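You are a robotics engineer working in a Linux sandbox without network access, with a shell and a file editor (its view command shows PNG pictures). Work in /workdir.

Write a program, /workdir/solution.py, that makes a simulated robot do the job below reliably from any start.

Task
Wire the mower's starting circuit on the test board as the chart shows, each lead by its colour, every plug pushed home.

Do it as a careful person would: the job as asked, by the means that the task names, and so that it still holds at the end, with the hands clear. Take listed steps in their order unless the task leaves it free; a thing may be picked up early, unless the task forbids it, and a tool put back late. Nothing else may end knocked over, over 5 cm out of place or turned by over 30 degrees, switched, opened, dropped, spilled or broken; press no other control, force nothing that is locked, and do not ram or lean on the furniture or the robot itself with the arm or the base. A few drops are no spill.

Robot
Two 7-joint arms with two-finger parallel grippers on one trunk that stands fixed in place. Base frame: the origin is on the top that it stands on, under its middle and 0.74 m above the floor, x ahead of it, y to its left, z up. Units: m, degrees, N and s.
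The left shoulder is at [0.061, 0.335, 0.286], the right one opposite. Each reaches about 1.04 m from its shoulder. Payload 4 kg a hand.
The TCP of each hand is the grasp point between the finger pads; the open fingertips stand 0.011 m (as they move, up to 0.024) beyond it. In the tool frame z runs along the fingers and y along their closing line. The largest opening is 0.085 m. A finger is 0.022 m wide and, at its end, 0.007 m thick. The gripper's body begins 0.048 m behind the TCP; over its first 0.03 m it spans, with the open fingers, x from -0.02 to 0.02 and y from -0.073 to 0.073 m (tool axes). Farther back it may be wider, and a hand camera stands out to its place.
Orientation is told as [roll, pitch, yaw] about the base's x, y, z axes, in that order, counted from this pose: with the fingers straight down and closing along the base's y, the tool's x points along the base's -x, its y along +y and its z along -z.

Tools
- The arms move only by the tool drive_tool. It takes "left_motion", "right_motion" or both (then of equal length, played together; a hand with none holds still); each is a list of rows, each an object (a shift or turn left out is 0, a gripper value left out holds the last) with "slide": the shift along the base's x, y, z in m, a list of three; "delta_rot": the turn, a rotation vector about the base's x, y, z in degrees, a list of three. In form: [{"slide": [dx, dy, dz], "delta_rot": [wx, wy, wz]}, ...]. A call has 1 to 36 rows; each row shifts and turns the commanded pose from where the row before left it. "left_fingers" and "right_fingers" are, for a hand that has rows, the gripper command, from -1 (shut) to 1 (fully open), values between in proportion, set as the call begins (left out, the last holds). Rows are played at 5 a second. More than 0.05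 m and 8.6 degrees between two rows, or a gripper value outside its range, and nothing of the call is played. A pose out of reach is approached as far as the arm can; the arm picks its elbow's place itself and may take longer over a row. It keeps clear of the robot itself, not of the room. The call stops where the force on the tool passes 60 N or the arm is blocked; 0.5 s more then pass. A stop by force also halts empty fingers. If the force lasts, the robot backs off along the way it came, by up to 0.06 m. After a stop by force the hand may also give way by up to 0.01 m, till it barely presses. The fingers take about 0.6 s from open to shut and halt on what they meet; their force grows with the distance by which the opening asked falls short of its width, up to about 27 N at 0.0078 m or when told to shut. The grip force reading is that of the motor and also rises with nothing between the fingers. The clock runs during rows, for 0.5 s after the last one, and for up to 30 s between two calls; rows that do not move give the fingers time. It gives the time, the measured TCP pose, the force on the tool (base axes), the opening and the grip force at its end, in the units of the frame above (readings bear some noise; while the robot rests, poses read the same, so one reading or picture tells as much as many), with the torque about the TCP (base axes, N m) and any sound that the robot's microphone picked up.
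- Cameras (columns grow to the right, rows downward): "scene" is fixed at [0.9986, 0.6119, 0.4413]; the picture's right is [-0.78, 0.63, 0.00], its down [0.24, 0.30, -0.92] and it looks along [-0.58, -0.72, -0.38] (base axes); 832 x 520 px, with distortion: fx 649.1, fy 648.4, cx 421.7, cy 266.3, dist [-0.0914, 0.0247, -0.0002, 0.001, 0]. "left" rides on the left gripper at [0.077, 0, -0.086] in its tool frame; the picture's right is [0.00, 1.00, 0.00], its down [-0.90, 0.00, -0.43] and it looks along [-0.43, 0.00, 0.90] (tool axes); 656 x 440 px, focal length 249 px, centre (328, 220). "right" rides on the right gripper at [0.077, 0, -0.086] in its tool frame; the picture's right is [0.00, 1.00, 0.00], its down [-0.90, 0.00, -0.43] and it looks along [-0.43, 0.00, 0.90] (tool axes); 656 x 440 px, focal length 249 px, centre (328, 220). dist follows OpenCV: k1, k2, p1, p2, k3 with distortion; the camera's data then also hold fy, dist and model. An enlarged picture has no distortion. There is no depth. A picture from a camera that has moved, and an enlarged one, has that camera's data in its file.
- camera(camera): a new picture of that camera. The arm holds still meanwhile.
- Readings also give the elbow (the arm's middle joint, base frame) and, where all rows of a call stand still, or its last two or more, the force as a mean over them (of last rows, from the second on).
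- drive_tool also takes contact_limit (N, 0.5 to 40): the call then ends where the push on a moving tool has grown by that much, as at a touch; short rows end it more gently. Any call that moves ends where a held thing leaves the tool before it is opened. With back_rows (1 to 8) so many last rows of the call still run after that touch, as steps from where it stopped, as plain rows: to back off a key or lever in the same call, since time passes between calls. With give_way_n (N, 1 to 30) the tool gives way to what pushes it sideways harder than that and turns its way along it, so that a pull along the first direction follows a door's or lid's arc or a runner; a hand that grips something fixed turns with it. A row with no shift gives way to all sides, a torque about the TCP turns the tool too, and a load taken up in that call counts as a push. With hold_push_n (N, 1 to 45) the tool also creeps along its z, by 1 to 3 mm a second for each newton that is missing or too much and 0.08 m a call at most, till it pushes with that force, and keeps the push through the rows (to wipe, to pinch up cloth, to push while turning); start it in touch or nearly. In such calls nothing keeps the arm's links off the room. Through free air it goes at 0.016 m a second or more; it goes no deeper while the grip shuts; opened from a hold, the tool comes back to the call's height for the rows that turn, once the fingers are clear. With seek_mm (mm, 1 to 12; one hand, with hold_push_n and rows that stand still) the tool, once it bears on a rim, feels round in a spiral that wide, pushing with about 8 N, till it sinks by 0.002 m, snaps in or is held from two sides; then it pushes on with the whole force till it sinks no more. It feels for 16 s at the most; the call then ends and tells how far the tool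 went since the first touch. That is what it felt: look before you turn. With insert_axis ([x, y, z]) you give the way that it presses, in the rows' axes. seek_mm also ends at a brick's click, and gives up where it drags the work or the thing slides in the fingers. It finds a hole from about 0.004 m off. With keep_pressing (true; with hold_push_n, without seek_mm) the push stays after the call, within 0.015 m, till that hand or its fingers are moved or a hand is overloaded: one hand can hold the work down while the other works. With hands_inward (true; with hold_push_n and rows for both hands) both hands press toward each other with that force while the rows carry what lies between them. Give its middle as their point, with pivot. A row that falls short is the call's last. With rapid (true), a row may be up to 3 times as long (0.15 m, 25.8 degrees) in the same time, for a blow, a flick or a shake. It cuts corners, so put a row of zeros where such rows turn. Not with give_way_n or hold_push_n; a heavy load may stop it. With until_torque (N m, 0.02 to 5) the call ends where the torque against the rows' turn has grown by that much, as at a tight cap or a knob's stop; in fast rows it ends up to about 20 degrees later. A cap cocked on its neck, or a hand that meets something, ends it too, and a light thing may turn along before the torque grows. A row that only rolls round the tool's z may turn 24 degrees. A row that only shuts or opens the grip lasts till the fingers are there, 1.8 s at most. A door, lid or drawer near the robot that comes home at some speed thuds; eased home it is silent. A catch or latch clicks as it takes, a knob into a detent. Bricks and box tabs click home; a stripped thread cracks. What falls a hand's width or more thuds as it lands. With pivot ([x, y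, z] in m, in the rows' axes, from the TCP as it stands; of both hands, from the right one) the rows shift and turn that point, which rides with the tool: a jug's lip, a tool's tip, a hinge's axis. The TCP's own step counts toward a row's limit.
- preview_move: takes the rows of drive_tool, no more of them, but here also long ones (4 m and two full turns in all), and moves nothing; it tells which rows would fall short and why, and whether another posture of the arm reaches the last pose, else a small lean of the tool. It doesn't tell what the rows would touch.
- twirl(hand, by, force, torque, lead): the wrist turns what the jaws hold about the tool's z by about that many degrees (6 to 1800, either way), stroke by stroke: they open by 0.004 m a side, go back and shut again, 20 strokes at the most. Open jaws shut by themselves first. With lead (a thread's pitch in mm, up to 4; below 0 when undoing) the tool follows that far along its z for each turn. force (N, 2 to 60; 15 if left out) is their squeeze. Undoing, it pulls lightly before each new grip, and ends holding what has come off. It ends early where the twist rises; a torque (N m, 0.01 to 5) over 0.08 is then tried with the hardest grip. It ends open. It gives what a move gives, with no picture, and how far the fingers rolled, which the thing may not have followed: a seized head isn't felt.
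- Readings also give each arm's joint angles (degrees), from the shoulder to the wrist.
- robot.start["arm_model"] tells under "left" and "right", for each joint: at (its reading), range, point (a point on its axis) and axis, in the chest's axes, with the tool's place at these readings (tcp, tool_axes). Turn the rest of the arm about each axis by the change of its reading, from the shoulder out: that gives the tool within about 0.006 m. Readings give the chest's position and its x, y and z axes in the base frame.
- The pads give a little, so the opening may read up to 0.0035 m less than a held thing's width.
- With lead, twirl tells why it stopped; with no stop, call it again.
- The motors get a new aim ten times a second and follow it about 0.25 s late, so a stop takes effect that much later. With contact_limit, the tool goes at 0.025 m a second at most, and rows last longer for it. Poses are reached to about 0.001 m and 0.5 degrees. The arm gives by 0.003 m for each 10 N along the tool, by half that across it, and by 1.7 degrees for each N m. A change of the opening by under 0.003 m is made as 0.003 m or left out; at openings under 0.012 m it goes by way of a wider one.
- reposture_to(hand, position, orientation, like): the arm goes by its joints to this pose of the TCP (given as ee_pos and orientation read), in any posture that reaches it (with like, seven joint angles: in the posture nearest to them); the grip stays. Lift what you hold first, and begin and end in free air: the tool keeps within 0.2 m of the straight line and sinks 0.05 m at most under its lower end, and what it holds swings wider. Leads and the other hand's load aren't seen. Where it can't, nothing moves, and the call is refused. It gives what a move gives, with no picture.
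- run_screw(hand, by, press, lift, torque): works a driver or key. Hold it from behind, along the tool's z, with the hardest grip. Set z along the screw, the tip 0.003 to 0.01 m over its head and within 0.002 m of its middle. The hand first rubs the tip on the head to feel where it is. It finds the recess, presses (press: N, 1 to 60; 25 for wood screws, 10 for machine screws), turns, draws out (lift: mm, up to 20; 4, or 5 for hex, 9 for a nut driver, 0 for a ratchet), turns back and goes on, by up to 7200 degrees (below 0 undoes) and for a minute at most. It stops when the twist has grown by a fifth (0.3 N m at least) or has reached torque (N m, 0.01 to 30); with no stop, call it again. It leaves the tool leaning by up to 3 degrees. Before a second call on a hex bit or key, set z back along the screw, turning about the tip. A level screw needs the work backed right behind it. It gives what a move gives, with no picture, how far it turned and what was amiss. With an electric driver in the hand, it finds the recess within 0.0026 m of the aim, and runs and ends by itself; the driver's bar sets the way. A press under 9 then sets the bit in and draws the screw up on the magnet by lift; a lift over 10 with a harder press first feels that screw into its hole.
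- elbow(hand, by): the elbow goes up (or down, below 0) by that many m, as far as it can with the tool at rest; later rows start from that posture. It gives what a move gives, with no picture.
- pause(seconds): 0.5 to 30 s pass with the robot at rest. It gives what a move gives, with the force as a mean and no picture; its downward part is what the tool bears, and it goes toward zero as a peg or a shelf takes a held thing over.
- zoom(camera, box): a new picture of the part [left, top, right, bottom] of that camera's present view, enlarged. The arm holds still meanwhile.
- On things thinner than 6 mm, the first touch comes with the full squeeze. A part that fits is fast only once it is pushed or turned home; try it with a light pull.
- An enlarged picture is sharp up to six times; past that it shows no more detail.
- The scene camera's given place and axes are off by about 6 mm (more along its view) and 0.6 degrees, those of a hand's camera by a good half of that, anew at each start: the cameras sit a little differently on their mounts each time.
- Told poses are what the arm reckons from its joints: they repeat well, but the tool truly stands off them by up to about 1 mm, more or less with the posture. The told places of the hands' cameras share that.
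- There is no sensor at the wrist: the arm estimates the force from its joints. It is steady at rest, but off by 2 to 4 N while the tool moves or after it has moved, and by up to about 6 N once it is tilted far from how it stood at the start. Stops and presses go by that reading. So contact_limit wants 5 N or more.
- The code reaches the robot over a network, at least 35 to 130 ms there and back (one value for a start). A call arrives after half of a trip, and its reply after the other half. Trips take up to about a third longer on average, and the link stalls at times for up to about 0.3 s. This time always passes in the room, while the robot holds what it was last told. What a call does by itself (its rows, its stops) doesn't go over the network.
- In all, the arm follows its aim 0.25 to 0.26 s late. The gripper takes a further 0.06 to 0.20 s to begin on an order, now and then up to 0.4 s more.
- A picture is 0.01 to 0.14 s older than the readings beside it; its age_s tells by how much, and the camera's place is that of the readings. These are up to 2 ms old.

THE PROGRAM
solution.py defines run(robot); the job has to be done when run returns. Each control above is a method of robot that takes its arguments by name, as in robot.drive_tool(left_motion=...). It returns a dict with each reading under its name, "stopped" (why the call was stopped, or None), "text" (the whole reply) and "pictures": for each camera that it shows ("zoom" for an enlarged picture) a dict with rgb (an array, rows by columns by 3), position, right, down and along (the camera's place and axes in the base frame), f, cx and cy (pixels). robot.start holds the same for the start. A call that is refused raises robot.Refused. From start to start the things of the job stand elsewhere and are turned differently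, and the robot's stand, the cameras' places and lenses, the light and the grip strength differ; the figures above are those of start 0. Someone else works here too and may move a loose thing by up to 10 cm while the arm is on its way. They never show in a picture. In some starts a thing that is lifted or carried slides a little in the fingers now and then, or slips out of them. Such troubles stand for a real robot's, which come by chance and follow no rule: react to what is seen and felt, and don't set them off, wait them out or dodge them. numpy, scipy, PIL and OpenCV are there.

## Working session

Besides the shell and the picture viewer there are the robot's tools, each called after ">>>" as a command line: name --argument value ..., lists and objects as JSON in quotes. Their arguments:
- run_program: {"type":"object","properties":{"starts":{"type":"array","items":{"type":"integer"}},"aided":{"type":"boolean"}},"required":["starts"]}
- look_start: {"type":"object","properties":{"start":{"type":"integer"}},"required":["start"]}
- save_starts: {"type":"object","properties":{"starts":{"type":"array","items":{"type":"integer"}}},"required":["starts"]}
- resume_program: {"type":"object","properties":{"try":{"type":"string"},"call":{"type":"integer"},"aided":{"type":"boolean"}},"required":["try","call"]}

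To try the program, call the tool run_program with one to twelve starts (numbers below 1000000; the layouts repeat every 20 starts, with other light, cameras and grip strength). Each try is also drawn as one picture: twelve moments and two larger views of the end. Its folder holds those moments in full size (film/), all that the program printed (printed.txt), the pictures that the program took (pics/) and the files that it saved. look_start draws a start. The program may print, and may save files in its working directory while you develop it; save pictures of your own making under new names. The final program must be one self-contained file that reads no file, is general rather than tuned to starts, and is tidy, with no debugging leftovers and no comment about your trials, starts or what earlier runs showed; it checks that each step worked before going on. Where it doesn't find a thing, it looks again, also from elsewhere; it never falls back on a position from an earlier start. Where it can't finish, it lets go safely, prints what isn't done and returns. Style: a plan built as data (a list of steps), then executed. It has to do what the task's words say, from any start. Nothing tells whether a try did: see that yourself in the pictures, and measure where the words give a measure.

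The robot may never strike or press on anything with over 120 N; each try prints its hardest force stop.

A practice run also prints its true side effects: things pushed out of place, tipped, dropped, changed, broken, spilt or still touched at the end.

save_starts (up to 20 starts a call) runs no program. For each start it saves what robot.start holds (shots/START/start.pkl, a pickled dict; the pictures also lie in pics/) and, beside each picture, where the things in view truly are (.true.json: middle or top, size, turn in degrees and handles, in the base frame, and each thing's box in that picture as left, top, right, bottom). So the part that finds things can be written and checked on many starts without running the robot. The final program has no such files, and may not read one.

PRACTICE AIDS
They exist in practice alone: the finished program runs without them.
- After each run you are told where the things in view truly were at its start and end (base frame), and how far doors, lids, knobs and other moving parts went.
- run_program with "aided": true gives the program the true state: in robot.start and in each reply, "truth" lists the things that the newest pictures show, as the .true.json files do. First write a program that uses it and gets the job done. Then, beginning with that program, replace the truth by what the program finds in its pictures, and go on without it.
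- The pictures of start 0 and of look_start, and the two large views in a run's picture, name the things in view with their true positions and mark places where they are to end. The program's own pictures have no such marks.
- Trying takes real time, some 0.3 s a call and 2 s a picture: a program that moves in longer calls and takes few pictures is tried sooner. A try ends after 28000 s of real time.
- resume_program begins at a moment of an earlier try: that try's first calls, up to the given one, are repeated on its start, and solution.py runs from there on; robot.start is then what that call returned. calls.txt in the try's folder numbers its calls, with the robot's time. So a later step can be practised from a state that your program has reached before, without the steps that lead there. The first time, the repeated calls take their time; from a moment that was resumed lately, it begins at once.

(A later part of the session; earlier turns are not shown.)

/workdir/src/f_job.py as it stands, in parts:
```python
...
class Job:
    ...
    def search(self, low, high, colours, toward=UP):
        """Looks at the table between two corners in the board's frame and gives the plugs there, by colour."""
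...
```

```bash
cd /workdir && cat src/b_vision2.py; sed -n 1,80p src/a_model.py
```

```text
# ---- the table and the plugs -----------------------------------------------------------------

Plug = namedtuple("Plug", "score middle axis")  # the axis points to the pin


def likeness(rgb, colour):
    """How much each pixel looks like a lead of this colour; only differences between pixels mean anything."""
    red, green, blue = np.moveaxis(np.log(rgb + 8), -1, 0)
    return {"red": red - np.maximum(green, blue), "yellow": np.minimum(red, green) - blue,
            "blue": blue - np.maximum(red, green - 0.4), "black": -np.maximum(red, np.maximum(green, blue))}[colour]


def cord_gauge(view, colour, place, slack):
    """A function that tells how plainly the picture shows a cord of this colour within slack of points near the place."""
    scale = view.scale(place)
    shrink = min(2500 / scale, 1)
    own = likeness(cv2.resize(blurred(view.rgb, 0.6 / shrink), None, fx=shrink, fy=shrink), colour)
    own = own if colour == "black" else np.maximum(own, 0.2)

    def disc(width):
        return cv2.getStructuringElement(cv2.MORPH_ELLIPSE, (2 * round(width / 2 * shrink * scale) + 1,) * 2)

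    thin = cv2.morphologyEx(own, cv2.MORPH_OPEN, disc(0.0024)) - cv2.morphologyEx(own, cv2.MORPH_OPEN, disc(0.0085))
    thin = cv2.dilate(thin, disc(2 * slack))
    return lambda points: view.sample(thin, view.project(points) * shrink)


def trace_cord(views, colour, plug, board):
    """Follows the cord behind this plug. Gives its pieces that the pictures show plainly, each as if it were a plug."""
    gauges, random = [cord_gauge(view, colour, plug.middle, 0.0005) for view in views], np.random.default_rng(0)

    def support(points):
        return np.array([np.where(view.shows(points) & ~hidden_by_board(board, view.eye, points), np.tanh(gauge(points) / 0.25), 0.3)
                         for view, gauge in zip(views, gauges)])

    paths, scores = plug.middle - np.outer([0.016, 0.021], plug.axis)[None], np.zeros(1)
    for _ in range(22):
        paths, scores = (np.repeat(rows, 6000 // len(rows), 0) for rows in (paths, scores))
        bends = random.uniform(0.05, 0.5, (len(paths), 1)) * random.normal(size=(len(paths), 3))
        points = paths[:, -1] + 0.005 * unit(unit(paths[:, -1] - paths[:, -2]) + bends)
        sunk = np.min([points[:, 2]] + [box_distance(relative(board, points), *box[:2]) for box in BOARD_BOXES], 0) < 0
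        scores = scores + np.log(0.1 + support(points)).sum(0) - 2 * (bends ** 2).sum(1) - 5 * sunk
        best = np.argsort(-scores)[:300]
        paths, scores = np.concatenate([paths, points[:, None]], 1)[best], scores[best]
    path, shown = paths[0], np.sort(support(paths[0]), 0)
    plain = (shown[0] > 0.2) & (shown[-2] > 0.5)
    dev_trace(views, path, shown)
    return [Plug(1, path[i], unit(path[i - 2] - path[i + 2])) for i in range(5, len(path) - 2, 3) if plain[i - 2:i + 3].mean() > 0.7]


def raster(board, low, high, step):
    """Points where a plug's axis would lie, on the table or the board, between two corners in the
    board's frame; rows go along x, columns along y."""
    xs, ys = np.arange(low[0], high[0], step), np.arange(low[1], high[1], step)
    points = grid(xs, ys, [PLUG_RADIUS])
    for least, greatest, _ in BOARD_BOXES:
        points[box_distance(points[:, :2], least[:2], greatest[:2]) < 0, 2] = greatest[2] + PLUG_RADIUS
    return placed(board, points).reshape(len(xs), len(ys), 3)


def plug_evidence(image):
    """For a plug lying at each pixel with its pin down the rows: how well all its parts show, up to 1. A pixel is
    a millimetre; the layers are log red, green and blue, the likeness to the plug's colour and its lead over others."""
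    def at(layer, along, aside=0):
        return np.roll(layer, (-along, -aside), (0, 1))

    def mean(layer, first, last, width=1):
        return at(cv2.blur(layer, (width, last - first + 1)), (first + last + 1) // 2)

    def best(layer, width, length=1):
        return cv2.dilate(layer, np.ones((length, width)))

    def sides(layer, aside):
        return (at(layer, 0, aside) + at(layer, 0, -aside)) / 2

    def some(amount, scale):
        return np.tanh(np.maximum(amount, 0) / scale)

    def ridge(layer, aside):
        return layer - np.maximum(at(layer, 0, aside), at(layer, 0, -aside))

    def step(along, aside):
        return some(np.sqrt(sum((at(layer, along, aside) - at(layer, -along, -aside)) ** 2 for layer in image[:3])), 0.5)

    red, own, purity = image[0], image[3], image[4]
    metal = some(np.maximum(ridge(red, 3), 0.5 * ridge(-red, 3)), 0.25)
    cord, edge = some(ridge(own, 5), 0.2), step(0, 1)
    flank, body = best(mean(edge, -10, 13), 3), mean(own, -10, 13, 3)
    parts = [  # weight, evidence
        (4, mean(metal, 18, 26)),  # the pin
        (2, some(mean(own, 10, 14) - mean(own, 18, 23), 0.5)),
        (3, 1 - mean(best(metal, 3), 33, 39)),  # nothing beyond its tip
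        (6, 1 - sides(mean(edge, 20, 30), 6)),  # nothing beside it
        (5, at(best(mean(step(1, 0), 0, 0, 11), 1, 3), 15)),  # the body's face
        (2, some(mean(best(own, 7), 11, 14) - sides(mean(own, 18, 22, 3), 5), 0.3)),
        (4, np.sqrt(at(flank, 0, 6) * at(flank, 0, -6))),  # its flanks
        (2, some(best(body, 9) - sides(body, 11), 0.4)),  # its colour
        (5, some(mean(purity, -10, 13, 7) - 0.3, 0.4)),
        (4, best(mean(cord, -30, -22), 5)),  # the cord
        (4, mean(best(cord, 13), -44, -32))]
    return np.exp(sum(weight * np.log(0.1 + 0.9 * evidence) for weight, evidence in parts) / 20)


def spot_plugs(view, colour, points, allowed, count):
    """Plugs that seem to lie at the allowed points of a millimetre raster, the best first."""
    rgb = blurred(view.sample(blurred(view.rgb, max(0.3, 0.0004 * view.scale(points.mean((0, 1))))), view.project(points)), 0.5)
    foreign = np.max([likeness(rgb, name) for name in COLOURS if name not in (colour, "black")], 0)
    own = likeness(rgb, colour)
    layers = [*np.moveaxis(np.log(rgb + 12), -1, 0), own, 1.5 - 2 * foreign if colour == "black" else own - foreign]
    size, side = rgb.shape[1::-1], int(np.hypot(*rgb.shape[:2]))
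    scores, yaws = np.zeros(rgb.shape[:2], np.float32), np.zeros(rgb.shape[:2])
    for yaw in range(0, 360, 6):
        turn = cv2.getRotationMatrix2D(np.divide(size, 2), -yaw, 1)
        turn[:, 2] += np.subtract(side, size) / 2
        image = [cv2.warpAffine(layer, turn, (side, side), borderMode=cv2.BORDER_REPLICATE) for layer in layers]
        score = cv2.warpAffine(plug_evidence(image), turn, size, flags=cv2.INTER_LINEAR | cv2.WARP_INVERSE_MAP)
        yaws[score > scores], scores = yaw * DEG, np.maximum(score, scores)
    rows = np.dstack([points, yaws + bearing(points[1, 0] - points[0, 0]), scores * (allowed & view.shows(points))]).reshape(-1, 5)
    return [Plug(row[4], row[:3], heading(row[3])) for row in best_apart(rows, rows[:, 4], count, 0.011)]


def plug_outline(slant):
    """Points on the outline of a plug whose axis makes an angle of this cosine with the line of sight, as rows:
    along the axis, aside, toward the eye, the outward normal's share along and aside, and whether it is coloured."""
    rows = [(along, PLUG_RADIUS, 0, 0, 1, 1) for along in (-0.0105, -0.0088, -0.0055, -0.0025, *np.arange(0.001, 0.0145, 0.0019))]
    rows += [(along, 0.004 + (along + 0.013) * 0.156, 0, 0, 1, 1) for along in (-0.0145, -0.0162, -0.018, -0.0198)]
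    rows += [(along, 0.0017, 0, 0, 1, 0) for along in (0.0175, 0.0195, 0.0215, 0.0235, 0.0255)]
    for end, along, radius, angles in ((1, PLUG_FACE, 0.0059, (25, 42, 55, 66)), (-1, -0.0123, 0.0057, (20, 33))):
        for angle in np.radians(angles):
            rows.append((along, radius * np.cos(angle), end * np.sign(slant) * radius * np.sin(angle),
                         end * np.sin(angle), abs(slant) * np.cos(angle), 1))
    rows += [(PLUG_TIP - 0.0003, 0.0004, 0.0006 * np.sign(slant), 1, 0, 0)]
    rows = np.array(rows)
    lengthwise = np.sqrt(1 - slant ** 2)  # what lies before or behind the body doesn't stand out
    seen_at, bulge = rows[:, 0] * lengthwise, abs(slant) * np.sqrt(np.maximum(PLUG_RADIUS ** 2 - rows[:, 1] ** 2, 0))
    rows = rows[(rows[:, 1] > 0.0041) | (rows[:, 3] != 0) | (seen_at > PLUG_FACE * lengthwise + bulge + 0.0005)
                | (seen_at < -0.012 * lengthwise - bulge)]
    return np.concatenate([rows, rows * [1, -1, 1, 1, -1, 1]]).T


class PlugImage:
    """Tells how plugs of one colour, in poses near the expected one, fit the edges in a picture."""

    def __init__(self, view, colour, expected):
        self.view, self.outline = view, plug_outline(unit(expected.middle - view.eye) @ expected.axis)
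        self.scale = view.scale(expected.middle)
        self.image, self.blurs = np.dstack([np.log(view.rgb + 12), likeness(view.rgb, colour)]), {}

    def edges(self, middles, axes):
        """The pixels on the plugs' outlines and the outward normals there."""
        view, (along, aside, toward, ahead, outward, _) = self.view, self.outline[..., None]
        side = unit(np.cross(axes, middles - view.eye))[:, None]
        points = middles[:, None] + along * axes[:, None] + aside * side + toward * np.cross(axes[:, None], side)
        pixels = view.project(points)
        sideways = unit(view.project(points + 1e-3 * side) - pixels)
        forward = unit(view.project(points + 1e-3 * axes[:, None]) - pixels)
        return pixels, unit(ahead * forward + outward * sideways)

    def contrast(self, pixels, normals, reach):
        """How much the picture looks like the plug's edge at these pixels, across reach pixels to each side."""
        if reach not in self.blurs:
            self.blurs[reach] = blurred(self.image, 0.6 * reach)
        inner, outer = (self.view.sample(self.blurs[reach], pixels + side * reach * normals) for side in (-1, 1))
        edge = np.linalg.norm((inner - outer)[..., :3], axis=-1) / np.sqrt(3)
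        return np.where(self.outline[5], (inner - outer)[..., 3] + 0.3 * edge, 2 * edge) * self.view.inside(pixels, reach)

    def scores(self, middles, axes, probe):
        """Scores up to 1 from the contrast across the outlines, taken probe metres to each side."""
        contrast = self.contrast(*self.edges(middles, axes), round(max(probe * self.scale, 1.0), 1))
        return (contrast / (np.abs(contrast) + 0.35)).mean(-1)

    def trace(self, middle, axis):
        """Where the edges near this plug's outline lie exactly: pixels, normals and how far to trust each."""
        pixels, normals = (part[0] for part in self.edges(middle[None], axis[None]))
        offsets = np.linspace(-1, 1, 41)[:, None] * max(2.5, 0.0005 * self.scale)
        contrast = self.contrast(pixels + offsets[..., None] * normals, normals, 1.2)
        peak, height = contrast.argmax(0), contrast.max(0)
        weight = np.maximum(contrast - 0.6 * height, 0) * (np.abs(offsets - offsets[peak, 0]) < 2)
        offset = (weight * offsets).sum(0) / (weight.sum(0) + 1e-9)
        trust = np.clip(height / 0.3 - 0.3, 0, 1) * (peak > 0) * (peak < 40)
        return pixels + offset[:, None] * normals, normals, trust


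def fit_plug(views, colour, expected, frame, spread):
    """The plug near the expected one that fits the pictures best, with a score up to 1. spread tells how
    far it may be off: along the frame's three axes, and turned toward its second and third."""
    images, random = [PlugImage(view, colour, expected) for view in views], np.random.default_rng(0)
    mean, cover = np.zeros(5), np.eye(5)

    def plugs(x):
        x = np.atleast_2d(x) * spread
        return expected.middle + x[:, :3] @ frame.T, unit(expected.axis + x[:, 3:] @ frame[:, 1:].T)

    def sunk(x):
        """How many millimetres the plugs would reach into the table."""
        middles, axes = plugs(x)
        return 1000 * np.maximum(PLUG_RADIUS - 0.001 + 0.013 * np.abs(axes[:, 2]) - middles[:, 2], 0)

    def scores(x, probe):
        return np.mean([image.scores(*plugs(x), probe) for image in images], 0) - 0.005 * sunk(x) ** 2

    def residuals(x):
        misses = np.concatenate([((image.edges(*plugs(x))[0][0] - pixels) * normals).sum(-1) * trust / 0.8
                                 for image, (pixels, normals, trust) in zip(images, traces)])
        return np.r_[x, sunk(x), misses / (1 + misses ** 2) ** 0.35]

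    for probe in np.repeat([0.0012, 0.0005], 4):
        tries = random.multivariate_normal(mean, cover, 400)
        elite = tries[np.argsort(0.004 * (tries ** 2).sum(1) - scores(tries, probe))[:32]]
        mean, cover = elite.mean(0), 1.5 * np.cov(elite.T) + 0.1 * cover
    for _ in range(2):
        traces = [image.trace(*(part[0] for part in plugs(mean))) for image in images]
        mean = least_squares(residuals, mean, max_nfev=12).x
    return Plug(scores(mean, 0.0006)[0], *(part[0] for part in plugs(mean)))


PLUG_ARCS = np.array([  # how far along a plug and round it, radius, and how surely an edge shows there or doesn't
    (0.015, 0, 0.0059, 2), (-0.001, 0, 0.006, 0.7), (-0.004, 0, 0.006, 0.7), (-0.007, 0, 0.006, 0.7),
    (-0.012, 0, 0.006, 1.5), (-0.013, 0, 0.005, 1), (-0.013, 0, 0.004, 1), (-0.021, 0, 0.0027, 1),
    (-0.021, 0, 0.002, 0.5), (0.003, 0, 0.006, -1), (0.007, 0, 0.006, -1), (0.011, 0, 0.006, -1),
    (-0.0098, 0, 0.006, -1), (-0.0157, 0, 0.0036, -1), (-0.0183, 0, 0.0031, -1),
    (-0.013, 95, 0.005, 0.6), (-0.013, -95, 0.005, 0.6), (-0.021, 95, 0.0027, 0.4), (-0.021, -95, 0.0027, 0.4)])


def fit_held(view, colour, expected, side):
    """The plug between fingers that close along side, as its rings show near the expected one; with a score,
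    which is over 1 for a clear fit."""
    image, random = np.dstack([np.log(view.rgb + 12), likeness(view.rgb, colour)]), np.random.default_rng(0)
    near = np.cross(expected.axis, side)
    near *= np.sign(near @ (view.eye - expected.middle))
    sight = unit(np.cross(side, np.cross(expected.middle - view.eye, side)))
    frame, scale = np.array([sight, np.cross(side, sight), side]), view.scale(expected.middle)
    along, around, radius, weights = PLUG_ARCS.T[..., None, None]
    arc = DEG * (around + np.where(around, 38, 54) * np.linspace(-1, 1, 15)[:, None])
    from_behind = np.clip(2 * unit(expected.middle - view.eye) @ expected.axis - 0.6, 0, 1)
    weights = weights * np.where(around, from_behind, 1) / (15 + 3.3 * from_behind)
    onward = view.project(expected.middle + 0.01 * expected.axis) - view.project(expected.middle)

    def plugs(x):
        """Middles, axes and directions to the near side, for shifts along the frame and turns in the fingers."""
        cos, sin = np.cos(x[:, 3:]), np.sin(x[:, 3:])
        return expected.middle + x[:, :3] @ frame, cos * expected.axis + sin * near, cos * near - sin * expected.axis

    def merits(x, blur):
        middles, axes, nears = (part[:, None, None] for part in plugs(x))
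        pixels = view.project(middles + along * axes + radius * (np.cos(arc) * nears + np.sin(arc) * side))
        normals = unit(np.gradient(pixels, axis=2))[..., ::-1] * [-1, 1]
        normals *= np.sign(normals[0, 0, 7] @ onward)
        smooth = blurred(image, max(0.7, blur * scale))
        slopes = sum(view.sample(cv2.Sobel(smooth, -1, 1 - k, k), pixels) * normals[..., k, None] for k in (0, 1))
        slopes = slopes.reshape(len(x), -1, 3, 5, 4).mean(3) * max(0.7, blur * scale) / 6
        edges, face = np.linalg.norm(slopes[..., :3], axis=-1), -slopes[:, 0, :, 3]
        face = 0.5 if colour == "black" else (face / (np.abs(face) + 0.03)).mean(1)  # where its colour ends
        return ((edges / (edges + 0.03) * weights[..., 0]).sum((1, 2)) + 0.3 * face
                - 0.03 * np.log1p((x / [0.0015, 0.0025, 0.0008, 6 * DEG]) ** 2).sum(1))

    tries, finds = grid([0], span(0.006, 0.0002), [0], span(18 * DEG, 0.75 * DEG)), []
    for row in best_apart(np.c_[tries[:, 1], 0.018 * tries[:, 3], tries], merits(tries, 0.00017), 6, 0.0007):
        x = row[2:]
        for size, blur in ((1, 0.00014), (0.6, 0.0001), (0.4, 0.00007), (0.2, 0.00007)):
            others = np.r_[[x], x + size * random.normal(size=(250, 4)) * [0.002, 0.0002, 0.0005, 0.8 * DEG]]
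            merit = merits(others, blur)
            x = others[merit.argmax()]
        finds.append((merit.max(), *x))
    score, *x = max(finds)
    return Plug(score, *(part[0] for part in plugs(np.array([x]))[:2]))


def spot_near(view, colour, board, place, reach, count):
    """Plugs that seem to lie within reach of the place, the best first."""
    near = relative(board, place)[:2]
    points = raster(board, near - reach - 0.046, near + reach + 0.046, 0.001)
    return spot_plugs(view, colour, points, np.linalg.norm((points - place)[..., :2], axis=-1) < reach, count)


def plug_ends(plug):
    return plug.middle + np.outer([-0.022, PLUG_TIP], plug.axis)


class Table:
    """A map of where the table was last seen bare."""

    CORNER, STEP = np.array([0.45, 0.75]), 0.003

    def __init__(self, board):
        self.board, self.points = board, raster(board, -self.CORNER, self.CORNER, self.STEP)
        self.points[..., 2] = 0
        self.bare = np.zeros(self.points.shape[:2], bool)
        self.leads = {colour: self.bare.copy() for colour in COLOURS}

    def update(self, view, seen):
        """Takes in a picture from above; seen tells at which of the map's points nothing stands in its way."""
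        rgb = view.sample(blurred(view.rgb, 0.6), view.project(self.points))
        logs = np.log(rgb + 8)
        tint = logs[..., [0, 2]] - logs[..., 1:2]
        grey = seen & (np.abs(tint[..., 0] - tint[..., 1]) < 0.45)
        if grey.sum() < 500:
            return
        tint -= np.median(tint[grey], 0)
        rough = cv2.morphologyEx(logs[..., 1], cv2.MORPH_GRADIENT, np.ones((3, 3))) > 0.35
        plain = (np.abs(tint[..., 0] - tint[..., 1]) < 0.45) & (np.abs(tint) < 0.33).all(-1)
        self.bare[seen] = (plain & ~rough)[seen]
        for colour in COLOURS:
            thin = cv2.morphologyEx(likeness(rgb, colour), cv2.MORPH_TOPHAT, np.ones((7, 7))) > 0.3
            if colour == "black":
                thin &= np.abs(tint).max(-1) < 0.33
            self.leads[colour][seen] = (distance_transform_edt(~thin) <= 2)[seen]

    def joined(self, free):
        """The parts of this free area that reach to the board."""
        _, parts = cv2.connectedComponents(cv2.erode(free.astype(np.uint8), np.ones((3, 3))))
        beside_board = np.unique(parts[box_distance(relative(self.board, self.points), *BOARD_BOXES[0][:2]) < 0.06])
        return np.isin(parts, beside_board[beside_board > 0])

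    def depth_in(self, area, points):
        """How far inside this area of the map each point lies."""
        cells = (relative(self.board, points)[..., :2] + self.CORNER) / self.STEP
        return map_coordinates(distance_transform_edt(np.pad(area, 1)), np.moveaxis(cells, -1, 0) + 1, order=1) * self.STEP

    def free_round(self, points, colour):
        """How far from each point the table is bare, but for the lead of this colour."""
        return self.depth_in(self.joined(self.bare | self.leads[colour]), points) + self.STEP

    def inland(self, points):
        """How far each point lies from the table's edges."""
        top = self.joined(cv2.morphologyEx(self.bare.astype(np.uint8), cv2.MORPH_OPEN, np.ones((9, 9))))
        hull = cv2.convexHull(cv2.findNonZero(top.astype(np.uint8)))
        return self.depth_in(cv2.fillConvexPoly(np.zeros(self.bare.shape, np.uint8), hull, 1), points)
"""Wire the mower's starting circuit as its chart shows.

The leads lie flat and the sockets face up. A plug is therefore taken with the hand leaning over its
cord, stood upright by tipping the hand the other way, lined up by the hand's camera and pushed in
till it snaps. Where the arm can't lean like that, the plug is first laid down in a better place.
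Lengths are in metres, angles in radians, unless a name says otherwise.
"""
import copy
from collections import Counter, namedtuple
from contextlib import contextmanager
from functools import partial

import cv2
import numpy as np
from scipy.ndimage import distance_transform_edt, map_coordinates
from scipy.optimize import least_squares
from scipy.spatial.transform import Rotation

DEG = np.pi / 180
UP = np.array([0.0, 0.0, 1.0])
HANDS = ("left", "right")

# ---------------------------------------------------------------------------------------------
# The things. Board frame: origin under the plate's middle, x to its front, y toward the solenoid.
# ---------------------------------------------------------------------------------------------

BOARD_BOXES = [  # least corner, greatest corner, material
    ((-0.105, -0.210, 0.000), (0.105, 0.210, 0.012), "wood"),
    ((-0.080, -0.193, 0.012), (-0.009, -0.079, 0.098), "dark"),
    ((-0.077, 0.030, 0.012), (-0.025, 0.168, 0.072), "brass"),
    ((0.031, -0.193, 0.012), (0.085, -0.067, 0.052), "grey"),
    ((0.031, -0.016, 0.012), (0.085, 0.072, 0.052), "dark"),
    ((0.028, 0.072, 0.012), (0.088, 0.174, 0.074), "dark"),
    ((0.040, 0.174, 0.024), (0.076, 0.196, 0.061), "dark"),
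]
SOCKETS = {
    "battery -": (-0.0521, -0.1698, 0.098), "battery +": (-0.0521, -0.1018, 0.098),
    "solenoid COIL": (-0.0567, 0.053, 0.072), "solenoid IN": (-0.0567, 0.099, 0.072),
    "solenoid OUT": (-0.0567, 0.145, 0.072),
    "switch LIGHTS": (0.0528, -0.1309, 0.052), "switch START": (0.0528, -0.0889, 0.052),
    "motor -": (0.053, 0.0059, 0.052), "motor +": (0.053, 0.0519, 0.052),
}
RING_RADIUS, BUSHING_RADIUS = 0.0073, 0.003  # round each socket's hole
LABEL_OFFSET = (0.023, 0.0, 0.00025)  # from a socket to the middle of its white label
LABEL_HALF = (0.0071, 0.0181)

# The chart is a leaning panel; places on it are (across from its middle, up from its foot).
CHART_HALF_WIDTH, CHART_HEIGHT, CHART_DEPTH, CHART_SLOPE = 0.21, 0.30, 0.193, 62 * DEG
CHART_TERMINALS = {
    "battery -": (-0.1595, 0.174), "battery +": (-0.0885, 0.174),
    "solenoid COIL": (0.072, 0.180), "solenoid IN": (0.120, 0.180), "solenoid OUT": (0.168, 0.180),
    "switch LIGHTS": (-0.120, 0.087), "switch START": (-0.076, 0.087),
    "motor -": (0.0235, 0.087), "motor +": (0.072, 0.087),
}
CHART_FRAMES = [(-0.184, 0.157, -0.0645, 0.240), (0.047, 0.163, 0.193, 0.246),
                (-0.186, 0.019, -0.055, 0.104), (0.001, 0.019, 0.095, 0.104)]
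CHART_TEXTS = [(-0.185, 0.278, 0.185, 0.292), (-0.177, 0.219, -0.072, 0.234), (0.057, 0.224, 0.183, 0.241),
               (0.054, 0.196, 0.186, 0.208), (-0.180, 0.025, -0.062, 0.039), (0.006, 0.029, 0.088, 0.036),
               (-0.139, 0.060, -0.058, 0.068), (-0.172, 0.200, -0.146, 0.205), (0.011, 0.068, 0.037, 0.073)]

COLOURS = ("yellow", "red", "blue", "black")  # in this order the fewest leads get in the hand's way
PLUG_RADIUS, PLUG_FACE, PLUG_TIP = 0.006, 0.015, 0.029  # its face and its pin's tip, from its middle
OPEN, WIDE = 0.022, 0.085  # the fingers' opening for taking a plug, and their widest
LEAD_SPARE = 0.19  # a lead is this much longer than the way between its sockets


class Trouble(Exception):
    """A step didn't work out; the message says how."""


class Stuck(Trouble):
    """A plug can't be found, or can't be handled where it is."""


class Snagged(Trouble):
    """Something has stopped an arm."""


class Askew(Trouble):
    """Seen from close by, a plug doesn't lie as the move to it supposes."""
```

```bash
cd /workdir && cat > w/t60.py <<'E'
import glob,re,numpy as np
rows=[]
for f in sorted(glob.glob('runs/03[5-9]_*/notes.txt')+glob.glob('runs/04*/notes.txt')):
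    L=open(f).read().split('\n')
    for i,l in enumerate(L):
        m=re.search(r'\[(\d+) t.*\] close (\[.*?\]) (\S+) (\[.*\])',l)
        if m:
            n=L[i+1]
            e=re.search(r'lying \S+ err\(along,y,w\) \[(.*?)\] tilt (\S+) true tilt (\S+)',n)
            err=np.array(e.group(1).split(),float) if e else None
            rows.append((float(m.group(3)),f.split('/')[1],m.group(1),m.group(2),err,(round(float(e.group(2))-float(e.group(3))) if e and e.group(3)!='None' else None), n[:60] if not e else ''))
rows.sort(key=lambda r:r[0])
print(len(rows), np.percentile([r[0] for r in rows],[5,10,25,50,75]))
for r in rows[:60]: print(r)
print()
for r in rows[60:]:
    if r[4] is not None and np.abs(r[4]).max()>2.5: print(r)
E
python3 w/t60.py
```

```text
351 [0.33 0.39 0.53 0.66 0.69]
(0.11, '040_start717', '704', '[]', None, None, "[704 t1279] TROUBLE its plug isn't where it was seen")
(0.14, '040_start606', '255', '[]', None, None, "[255 t462] TROUBLE its plug isn't where it was seen")
(0.14, '040_start707', '551', '[]', None, None, "[551 t962] TROUBLE its plug isn't where it was seen")
(0.14, '041_start809', '1057', '[]', None, None, "[1057 t1841] TROUBLE its plug isn't where it was seen")
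(0.15, '041_start808', '903', '[]', None, None, "[903 t1579] TROUBLE its plug isn't where it was seen")
(0.18, '041_start815', '677', '[]', None, None, "[677 t1185] TROUBLE its plug isn't where it was seen")
(0.19, '041_start815', '602', '[]', None, None, "[602 t1043] TROUBLE its plug isn't where it was seen")
(0.22, '041_start809', '1263', '[]', None, None, "[1263 t2176] TROUBLE its plug isn't where it was seen")
(0.23, '041_start812', '524', '[]', None, None, "[524 t902] TROUBLE its plug isn't where it was seen")
(0.24, '040_start716', '508', '[]', None, None, "[508 t909] TROUBLE its plug isn't where it was seen")
(0.27, '040_start707', '900', '[]', None, None, "[900 t1602] TROUBLE its plug isn't where it was seen")
(0.29, '040_start715', '476', '[]', None, None, "[476 t809] TROUBLE its plug isn't where it was seen")
(0.3, '041_start812', '199', '[]', None, None, "[199 t378] TROUBLE its plug isn't where it was seen")
(0.31, '040_start707', '737', '[0.74]', array([ 0.3,  0. , -1.9]), 2, '')
(0.31, '040_start716', '626', '[]', None, None, "[626 t1105] TROUBLE its plug isn't where it was seen")
(0.32, '040_start707', '794', '[0.83, 0.81]', array([-7.1,  2.1, -0.3]), 0, '')
(0.33, '037_start435', '764', '[]', None, None, "[764 t1406] TROUBLE its plug isn't where it was seen")
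(0.33, '041_start808', '1161', '[0.76, 0.79]', array([ 0.9, -3. , -0.7]), -1, '')
(0.33, '041_start815', '732', '[0.78]', array([-0.4,  0.4, -4.2]), 16, '')
(0.34, '040_start606', '730', '[0.7, 0.77]', array([-1.2, -2.5,  1.6]), -8, '')
(0.34, '040_start711', '543', '[]', None, None, "[543 t1003] TROUBLE its plug isn't where it was seen")
(0.34, '040_start719', '431', '[0.66, 0.65]', array([ 2.2, -1.6, -1.1]), -3, '')
(0.34, '041_start816', '453', '[0.75, 0.72]', array([ 0.5, -2.4,  0.6]), -6, '')
(0.35, '041_start804', '413', '[]', None, None, "[413 t726] TROUBLE its plug isn't where it was seen")
(0.36, '040_start707', '1097', '[0.86]', array([ 0.1,  0.1, -0.9]), -2, '')
(0.36, '041_start806', '560', '[0.63]', array([ 1. ,  1. , -0.3]), -1, '')
(0.36, '041_start808', '1206', '[0.65, 0.65]', array([ 1.1, -3. ,  0.4]), -2, '')
(0.37, '040_start600', '422', '[0.74, 0.77]', array([-0.4,  1. ,  1.6]), 1, '')
(0.37, '040_start707', '675', '[0.79]', array([-0.6,  0.3,  0.6]), 12, '')
(0.37, '040_start707', '766', '[0.81, 0.81]', array([-0.1,  2.5, -1. ]), -1, '')
(0.37, '041_start804', '517', '[0.65]', array([ 1. , -3.4, -0.8]), -1, '')
(0.38, '041_start808', '535', '[0.65, 0.65]', array([-1.6,  0.9, -2.9]), 0, '')
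(0.39, '040_start715', '504', '[0.86]', array([0.1, 0.1, 1.4]), 15, '')
(0.39, '040_start718', '471', '[]', None, None, "[471 t786] TROUBLE its plug isn't where it was seen")
(0.39, '041_start808', '1013', '[0.78]', array([-3.3,  0.3, -6.7]), 0, '')
(0.39, '041_start809', '384', '[0.57, 0.78]', array([-2.3,  1.2, -4.2]), 17, '')
(0.4, '041_start808', '741', '[0.82]', array([-5.3,  0. , -4. ]), 0, '')
(0.4, '041_start809', '597', '[0.73]', array([ 0.8, -0.2,  1. ]), 7, '')
(0.41, '040_start707', '681', '[0.87]', array([ 0.6,  0.5, -4.3]), -1, '')
(0.41, '040_start715', '498', '[0.85]', array([ 0.1, -0.1,  2.5]), 11, '')
(0.41, '041_start808', '428', '[0.65, 0.69]', array([ 4.7,  0.1, -7.4]), -1, '')
(0.41, '041_start808', '975', '[0.65, 0.64]', array([ 0.3, -0.2, -3.7]), 0, '')
(0.42, '041_start812', '733', '[0.84, 0.83]', array([ 0.2,  0.2, -1.2]), 0, '')
(0.43, '040_start714', '710', '[0.86]', array([-0.1,  0.9,  0.4]), 2, '')
(0.43, '040_start715', '857', '[0.7]', array([ 0.1, -0.1,  0.5]), 1, '')
(0.43, '041_start810', '526', '[0.6, 0.75]', array([ 1.7, -0.5,  0.9]), -1, '')
(0.43, '041_start812', '518', '[0.83]', array([-0. , -0.2, -0.6]), 11, '')
(0.45, '040_start705', '352', '[0.78]', array([0.6, 0.7, 0.7]), -6, '')
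(0.45, '040_start709', '154', '[0.85]', array([ 0.1, -0. ,  1.1]), 9, '')
(0.45, '040_start714', '929', '[0.63, 0.66]', array([-0.1,  0.2, -0.8]), 0, '')
(0.45, '040_start718', '614', '[0.65, 0.65]', array([ 0.5,  0.3, -1.2]), 0, '')
(0.45, '041_start807', '513', '[0.72, 0.77]', array([ 1.7, -0.3, -1.2]), 0, '')
(0.45, '041_start807', '557', '[0.71, 0.71]', array([ 0.5, -0.2, -0.4]), -1, '')
(0.45, '041_start808', '938', '[0.72, 0.73]', array([ 6.7,  0.7, -7.4]), -1, '')
(0.45, '041_start808', '1311', '[0.65]', array([ 3.5, -0.3, -3.6]), -2, '')
(0.45, '041_start809', '1078', '[0.78]', array([-1. ,  0.2, -1.3]), -2, '')
(0.46, '040_start719', '473', '[0.78, 0.78]', array([ 0.4,  0.8, -1.2]), -2, '')
(0.46, '041_start810', '578', '[0.73, 0.72]', array([ 1.8,  1.2, -1.1]), -1, '')
(0.47, '039_start435', '755', '[0.62, 0.66]', array([-0.3, -1.2, -0.1]), -1, '')
(0.47, '040_start705', '638', '[0.86]', array([-0.3,  0.2, -0.2]), -5, '')

(0.48, '039_start435', '697', '[0.73, 0.74]', array([-3.2, -1.4,  1.1]), 0, '')
(0.49, '041_start808', '141', '[0.72, 0.73]', array([ 0.7,  1. , -5.4]), 5, '')
(0.49, '041_start808', '1052', '[0.79, 0.8]', array([ 1.7, -0.6, -3.9]), 0, '')
(0.5, '041_start808', '249', '[0.76]', array([-4.8,  1. , -3.7]), -10, '')
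(0.52, '041_start808', '771', '[0.76, 0.77]', array([ 0.2,  0.5, -4.7]), 0, '')
(0.54, '041_start804', '587', '[0.67, 0.68]', array([ 3. ,  1.3, -2.5]), -1, '')
(0.56, '040_start714', '479', '[0.72, 0.76]', array([ 1.8,  0.1, -3. ]), -2, '')
(0.57, '041_start808', '864', '[0.64, 0.59]', array([ 4.9,  0.3, -5.6]), 0, '')
(0.58, '041_start809', '481', '[0.67, 0.63]', array([ 2.9, -0.1, -4.3]), -2, '')
(0.58, '041_start812', '579', '[0.87, 0.85]', array([ 2.7, -0. ,  4.8]), 4, '')
(0.65, '041_start807', '433', '[0.8, 0.81]', array([ 1.6, -0.5, -2.9]), 0, '')
(0.66, '041_start815', '268', '[0.72, 0.73]', array([ 2.7,  0.3, -3.7]), -1, '')
(0.67, '041_start815', '232', '[0.81, 0.8]', array([ 0. ,  0.2, -3.6]), 0, '')
(0.68, '041_start815', '104', '[0.85, 0.8]', array([ 2.7,  0.3, -4.5]), 0, '')
(0.68, '041_start815', '203', '[0.87, 0.82]', array([ 0.3, -0.1, -3.1]), 0, '')
(0.68, '041_start815', '309', '[0.76, 0.74]', array([ 2.4,  0. , -3. ]), 0, '')
```

```bash
cd /workdir && cat > w/t61.py <<'E'
import glob,re,numpy as np
T=[];F=[]
for f in sorted(glob.glob('runs/03[5-9]_*/notes.txt')+glob.glob('runs/04*/notes.txt')):
    for l in open(f):
        m=re.search(r'\[(\d+) t.*found (\w+) (TRUE|FALSE) (\S+) (\S+) (\S+) (\[.*\]) (\S+) (\S+)',l)
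        if m and float(m.group(9))<999:
            (T if m.group(3)=='TRUE' else F).append((float(m.group(5)),float(m.group(6)),m.group(2),f.split('/')[1],m.group(1)))
for lo,hi in [(0,.5),(.5,.54),(.54,.58),(.58,.62),(.62,.66),(.66,.7),(.7,1)]:
    t=[x for x in T if lo<=x[0]<hi]; f=[x for x in F if lo<=x[0]<hi]
    print(lo,hi,len(t),len(f),'| fitted>0.2',sum(x[1]>0.2 for x in t),sum(x[1]>0.2 for x in f),'| fitted>0.4',sum(x[1]>0.4 for x in t),sum(x[1]>0.4 for x in f),'| >0.5',sum(x[1]>0.5 for x in t),sum(x[1]>0.5 for x in f))
print([x for x in F if x[0]>0.54 and x[1]>0.35])
E
python3 w/t61.py; grep -h -A3 ploughed runs/0[34]*/notes.txt | cut -c1-140 | head -70
```

```text
0 0.5 2 42 | fitted>0.2 2 41 | fitted>0.4 2 7 | >0.5 2 0
0.5 0.54 8 79 | fitted>0.2 7 79 | fitted>0.4 7 3 | >0.5 5 0
0.54 0.58 16 114 | fitted>0.2 16 107 | fitted>0.4 11 9 | >0.5 9 0
0.58 0.62 19 70 | fitted>0.2 19 68 | fitted>0.4 15 8 | >0.5 13 2
0.62 0.66 21 30 | fitted>0.2 21 28 | fitted>0.4 19 1 | >0.5 17 1
0.66 0.7 35 6 | fitted>0.2 35 6 | fitted>0.4 35 3 | >0.5 32 2
0.7 1 662 6 | fitted>0.2 662 6 | fitted>0.4 649 3 | >0.5 608 2
[(0.59, 0.36, 'blue', '037_start435', '840'), (0.56, 0.37, 'blue', '037_start435', '879'), (0.6, 0.37, 'blue', '037_start435', '1022'), (0.59, 0.37, 'blue', '037_start435', '1153'), (0.62, 0.37, 'blue', '039_start435', '602'), (0.55, 0.37, 'blue', '039_start435', '603'), (0.58, 0.36, 'black', '040_start600', '82'), (0.56, 0.42, 'yellow', '040_start606', '243'), (0.6, 0.41, 'yellow', '040_start606', '364'), (0.61, 0.39, 'yellow', '040_start606', '372'), (0.64, 0.36, 'yellow', '040_start606', '510'), (0.63, 0.36, 'black', '040_start705', '72'), (0.6, 0.37, 'black', '040_start705', '73'), (0.59, 0.36, 'yellow', '040_start705', '159'), (0.56, 0.38, 'red', '040_start705', '257'),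 (0.7, 0.37, 'blue', '040_start707', '537'), (0.58, 0.42, 'blue', '040_start707', '540'), (0.62, 0.38, 'blue', '040_start707', '614'), (0.57, 0.37, 'black', '040_start707', '893'), (0.65, 0.38, 'black', '040_start707', '907'), (0.58, 0.39, 'black', '040_start707', '908'), (0.55, 0.46, 'yellow', '040_start709', '65'), (0.56, 0.45, 'yellow', '040_start709', '142'), (0.56, 0.4, 'yellow', '040_start711', '138'), (0.61, 0.44, 'yellow', '040_start714', '271'), (0.55, 0.48, 'yellow', '040_start716', '75'), (0.59, 0.37, 'blue', '040_start716', '444'), (0.61, 0.38, 'blue', '040_start716', '514'), (0.55, 0.36, 'blue', '040_start716', '516'), (0.57, 0.41, 'blue', '040_start716', '517'), (0.66, 0.36, 'blue', '040_start716', '618'), (0.57, 0.38, 'yellow', '040_start717', '77'), (0.61, 0.54, 'red', '040_start717', '645'), (0.67, 0.54, 'red', '040_start717', '697'), (0.59, 0.41, 'blue', '041_start802', '609'), (0.56, 0.39, 'blue', '041_start802', '610'), (0.79, 0.48, 'blue', '041_start802', '628'), (0.57, 0.36, 'blue', '041_start802', '629'), (0.61, 0.36, 'blue', '041_start802', '630'), (0.57, 0.39, 'blue', '041_start802', '672'), (0.61, 0.36, 'blue', '041_start802', '720'), (0.57, 0.36, 'yellow', '041_start804', '65'), (0.62, 0.39, 'black', '041_start804', '70'), (0.59, 0.38, 'yellow', '041_start804', '93'), (0.56, 0.46, 'yellow', '041_start805', '83'), (0.59, 0.36, 'yellow', '041_start805', '103'), (0.61, 0.39, 'yellow', '041_start805', '253'), (0.61, 0.37, 'yellow', '041_start806', '227'), (0.55, 0.36, 'black', '041_start807', '69'), (0.62, 0.36, 'blue', '041_start808', '890'), (0.57, 0.4, 'blue', '041_start808', '1036'), (0.6, 0.41, 'yellow', '041_start811', '136'), (0.61, 0.46, 'yellow', '041_start812', '94'), (0.66, 0.48, 'yellow', '041_start812', '192'), (0.56, 0.44, 'blue', '041_start812',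 '569'), (0.56, 0.43, 'yellow', '041_start815', '76'), (0.58, 0.66, 'blue', '041_start815', '574'), (0.72, 0.64, 'blue', '041_start815', '590'), (0.56, 0.37, 'blue', '041_start815', '591'), (0.65, 0.57, 'blue', '041_start815', '629'), (0.68, 0.64, 'blue', '041_start815', '636'), (0.57, 0.38, 'blue', '041_start815', '645'), (0.86, 0.63, 'blue', '041_start815', '691'), (0.59, 0.37, 'yellow', '041_start816', '150')]
[154 t276]    ploughed 0.72 err(along,y,w) [ 1.2 -0.4 -0.8] tilt 87.2 true tilt 86 yaw -28.0 z 0.007
[158 t281]    prior 0.72 err(along,y,w) [ 2.4  0.3 -0.2] tilt 87.2 true tilt 88 yaw -33.0 z 0.046
[158 t281]    held 1.21 err(along,y,w) [ 1.8  0.2 -0.7] tilt 88.2 true tilt 88 yaw -33.0 z 0.046
[167 t295]    prior 1.21 err(along,y,w) [ 1.8 -0.2 -0.8] tilt 0.2 true tilt 1 yaw 12.0 z 0.091
--
[267 t472]    ploughed 0.07 err(along,y,w) [43.  -2.6  0.2] tilt 89.1 true tilt 89 yaw 176.0 z 0.006
[271 t484] SHAKE True None
[276 t493] TROUBLE the fingers shut to 0.0000 m, which isn't a plug alone
[282 t499]    found red TRUE 0.85 0.86 0.67 [0.026, -0.33, 0.006] -54 0.7
--
[248 t431]    ploughed 0.66 err(along,y,w) [ 0.7  0.1 -0.6] tilt 89.7 true tilt 89 yaw -180.0 z 0.006
[252 t435]    prior 0.66 err(along,y,w) [ 0.  -0.3 -0.9] tilt 89.6 true tilt 89 yaw -150.0 z 0.046
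[252 t435]    held 1.32 err(along,y,w) [-0.4  0.  -0.5] tilt 88.7 true tilt 89 yaw -150.0 z 0.046
[261 t450]    prior 1.32 err(along,y,w) [-0.4 -0.  -1. ] tilt 0.4 true tilt 1 yaw -115.0 z 0.109
--
[530 t924]    ploughed 0.5 err(along,y,w) [ 1.   0.7 -2.4] tilt 88.2 true tilt 90 yaw -101.0 z 0.006
[534 t929]    prior 0.5 err(along,y,w) [ 2.1  0.7 -2.4] tilt 88.2 true tilt 91 yaw -101.0 z 0.045
[534 t929]    held 1.3 err(along,y,w) [ 0.7  1.1 -1.9] tilt 88.6 true tilt 91 yaw -101.0 z 0.045
[551 t954]    found black TRUE 0.71 0.77 0.48 [0.078, -0.337, 0.006] -12 1.8
--
[152 t293]    ploughed 0.68 err(along,y,w) [ 1.4  0.  -1.3] tilt 89.3 true tilt 88 yaw -36.0 z 0.006
[156 t298]    prior 0.68 err(along,y,w) [ 3.4 -0.1 -1.7] tilt 89.3 true tilt 88 yaw -36.0 z 0.047
[156 t298]    held 1.34 err(along,y,w) [ 2.4 -0.  -2.1] tilt 88.6 true tilt 88 yaw -36.0 z 0.047
[165 t310]    prior 1.34 err(along,y,w) [ 2.  -0.1 -2.1] tilt 0.4 true tilt 1 yaw 32.0 z 0.092
--
[419 t742]    ploughed 0.56 err(along,y,w) [ 5.5  0.9 -2.5] tilt 85.8 true tilt 104 yaw 164.0 z 0.01
[423 t748]    prior 0.56 err(along,y,w) [ 5.7 -0.7 -1.9] tilt 85.6 true tilt 105 yaw 145.0 z 0.049
[423 t748]    held 1.22 err(along,y,w) [ 2.9 -0.7 -2.3] tilt 74.9 true tilt 105 yaw 145.0 z 0.049
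[432 t760]    prior 1.22 err(along,y,w) [ 1.9  0.2 -2.7] tilt 0.2 true tilt 0 yaw 115.0 z 0.092
--
[1123 t1955]    ploughed 0.66 err(along,y,w) [ 0.8  0.  -1.3] tilt 88.7 true tilt 90 yaw 160.0 z 0.006
[1127 t1965]    prior 0.66 err(along,y,w) [11.   0.1 -2.1] tilt 88.7 true tilt 91 yaw 152.0 z 0.046
[1127 t1965]    held 1.24 err(along,y,w) [ 1.9 -0.  -2. ] tilt 88.6 true tilt 91 yaw 152.0 z 0.046
[1136 t1980]    prior 1.24 err(along,y,w) [ 1.5 -0.7 -1.3] tilt 0.3 true tilt 0 yaw 108.0 z 0.09
--
[295 t532]    ploughed 0.71 err(along,y,w) [-0.6 -0.1  0.9] tilt 84.9 true tilt 86 yaw -162.0 z 0.007
[299 t537]    prior 0.71 err(along,y,w) [-0.4 -0.   0.6] tilt 84.9 true tilt 86 yaw -155.0 z 0.046
[299 t537]    held 0.77 err(along,y,w) [ 3.2 -0.   3.4] tilt 80.6 true tilt 86 yaw -155.0 z 0.046
[316 t561]    found red TRUE 0.84 0.85 0.68 [0.093, -0.271, 0.006] -29 1.6
--
[533 t910]    ploughed 0.55 err(along,y,w) [ 1.7 -0.1  1.9] tilt 88.2 true tilt 90 yaw 113.0 z 0.006
[537 t916]    prior 0.55 err(along,y,w) [ 1.  -0.8  1.1] tilt 88.2 true tilt 90 yaw 120.0 z 0.045
[537 t916]    held 1.31 err(along,y,w) [ 0.5 -1.7  0.4] tilt 88.9 true tilt 90 yaw 120.0 z 0.045
[546 t928]    prior 1.31 err(along,y,w) [-0.3 -2.   2.2] tilt 0.6 true tilt 4 yaw 136.0 z 0.135
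--
[589 t1030]    ploughed 0.07 err(along,y,w) [56.9 13.2  3.9] tilt 88.6 true tilt 71 yaw -6.0 z 0.009
[593 t1040] SHAKE True None
[598 t1050] TROUBLE the fingers shut to 0.0000 m, which isn't a plug alone
[598 t1050] move left 2.4 [0.356, 0.145, 0.087, 75.0, 90.0, 30.0, 180.0, 0.0035] [0.272, 0.38, 0.006, 195.0, 0.0, 30.0, 180.0, 0.0035]
--
[167 t336]    ploughed 0.71 err(along,y,w) [ 2.3  0.5 -1.5] tilt 88.7 true tilt 90 yaw 136.0 z 0.006
[171 t340]    prior 0.71 err(along,y,w) [ 1.4  0.2 -1.6] tilt 88.6 true tilt 91 yaw 125.0 z 0.046
[171 t340]    held 1.22 err(along,y,w) [ 1.4  0.4 -0.7] tilt 88.7 true tilt 91 yaw 125.0 z 0.046
[180 t352]    prior 1.22 err(along,y,w) [ 0.3  0.7 -1.7] tilt 0.1 true tilt 1 yaw -147.0 z 0.09
```

```bash
cd /workdir && cat >> w/t61.py <<'E'
print()
t=np.array([x[:2] for x in T]); f=np.array([x[:2] for x in F if not (x[3]=='041_start815' and x[1]>0.55) and not (x[3]=='040_start717' and x[1]>0.5)])
for w in (0,0.3,0.4,0.5,0.6,0.7):
    a=(1-w)*t[:,0]+w*t[:,1]; b=(1-w)*f[:,0]+w*f[:,1]
    print(w,[(round(th,2),int((a<th).sum()),int((b>th).sum())) for th in np.arange(0.46,0.65,0.02)])
E
python3 w/t61.py | tail -7
```

```text
0 [(np.float64(0.46), 1, 326), (np.float64(0.48), 2, 312), (np.float64(0.5), 2, 283), (np.float64(0.52), 5, 245), (np.float64(0.54), 10, 189), (np.float64(0.56), 15, 127), (np.float64(0.58), 29, 87), (np.float64(0.6), 40, 52), (np.float64(0.62), 52, 26), (np.float64(0.64), 59, 14)]
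0.3 [(np.float64(0.46), 2, 247), (np.float64(0.48), 5, 171), (np.float64(0.5), 8, 112), (np.float64(0.52), 13, 64), (np.float64(0.54), 16, 27), (np.float64(0.56), 20, 9), (np.float64(0.58), 29, 5), (np.float64(0.6), 37, 4), (np.float64(0.62), 51, 1), (np.float64(0.64), 66, 1)]
0.4 [(np.float64(0.46), 4, 163), (np.float64(0.48), 7, 104), (np.float64(0.5), 12, 55), (np.float64(0.52), 17, 22), (np.float64(0.54), 18, 8), (np.float64(0.56), 20, 3), (np.float64(0.58), 27, 2), (np.float64(0.6), 38, 1), (np.float64(0.62), 58, 1), (np.float64(0.64), 84, 1)]
0.5 [(np.float64(0.46), 8, 89), (np.float64(0.48), 13, 46), (np.float64(0.5), 15, 16), (np.float64(0.52), 16, 5), (np.float64(0.54), 21, 2), (np.float64(0.56), 25, 2), (np.float64(0.58), 31, 1), (np.float64(0.6), 52, 1), (np.float64(0.62), 76, 1), (np.float64(0.64), 120, 0)]
0.6 [(np.float64(0.46), 11, 48), (np.float64(0.48), 15, 18), (np.float64(0.5), 16, 6), (np.float64(0.52), 20, 2), (np.float64(0.54), 25, 2), (np.float64(0.56), 38, 1), (np.float64(0.58), 47, 1), (np.float64(0.6), 73, 1), (np.float64(0.62), 103, 0), (np.float64(0.64), 149, 0)]
0.7 [(np.float64(0.46), 15, 22), (np.float64(0.48), 17, 8), (np.float64(0.5), 21, 4), (np.float64(0.52), 34, 2), (np.float64(0.54), 40, 1), (np.float64(0.56), 55, 1), (np.float64(0.58), 70, 0), (np.float64(0.6), 96, 0), (np.float64(0.62), 132, 0), (np.float64(0.64), 173, 0)]
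```

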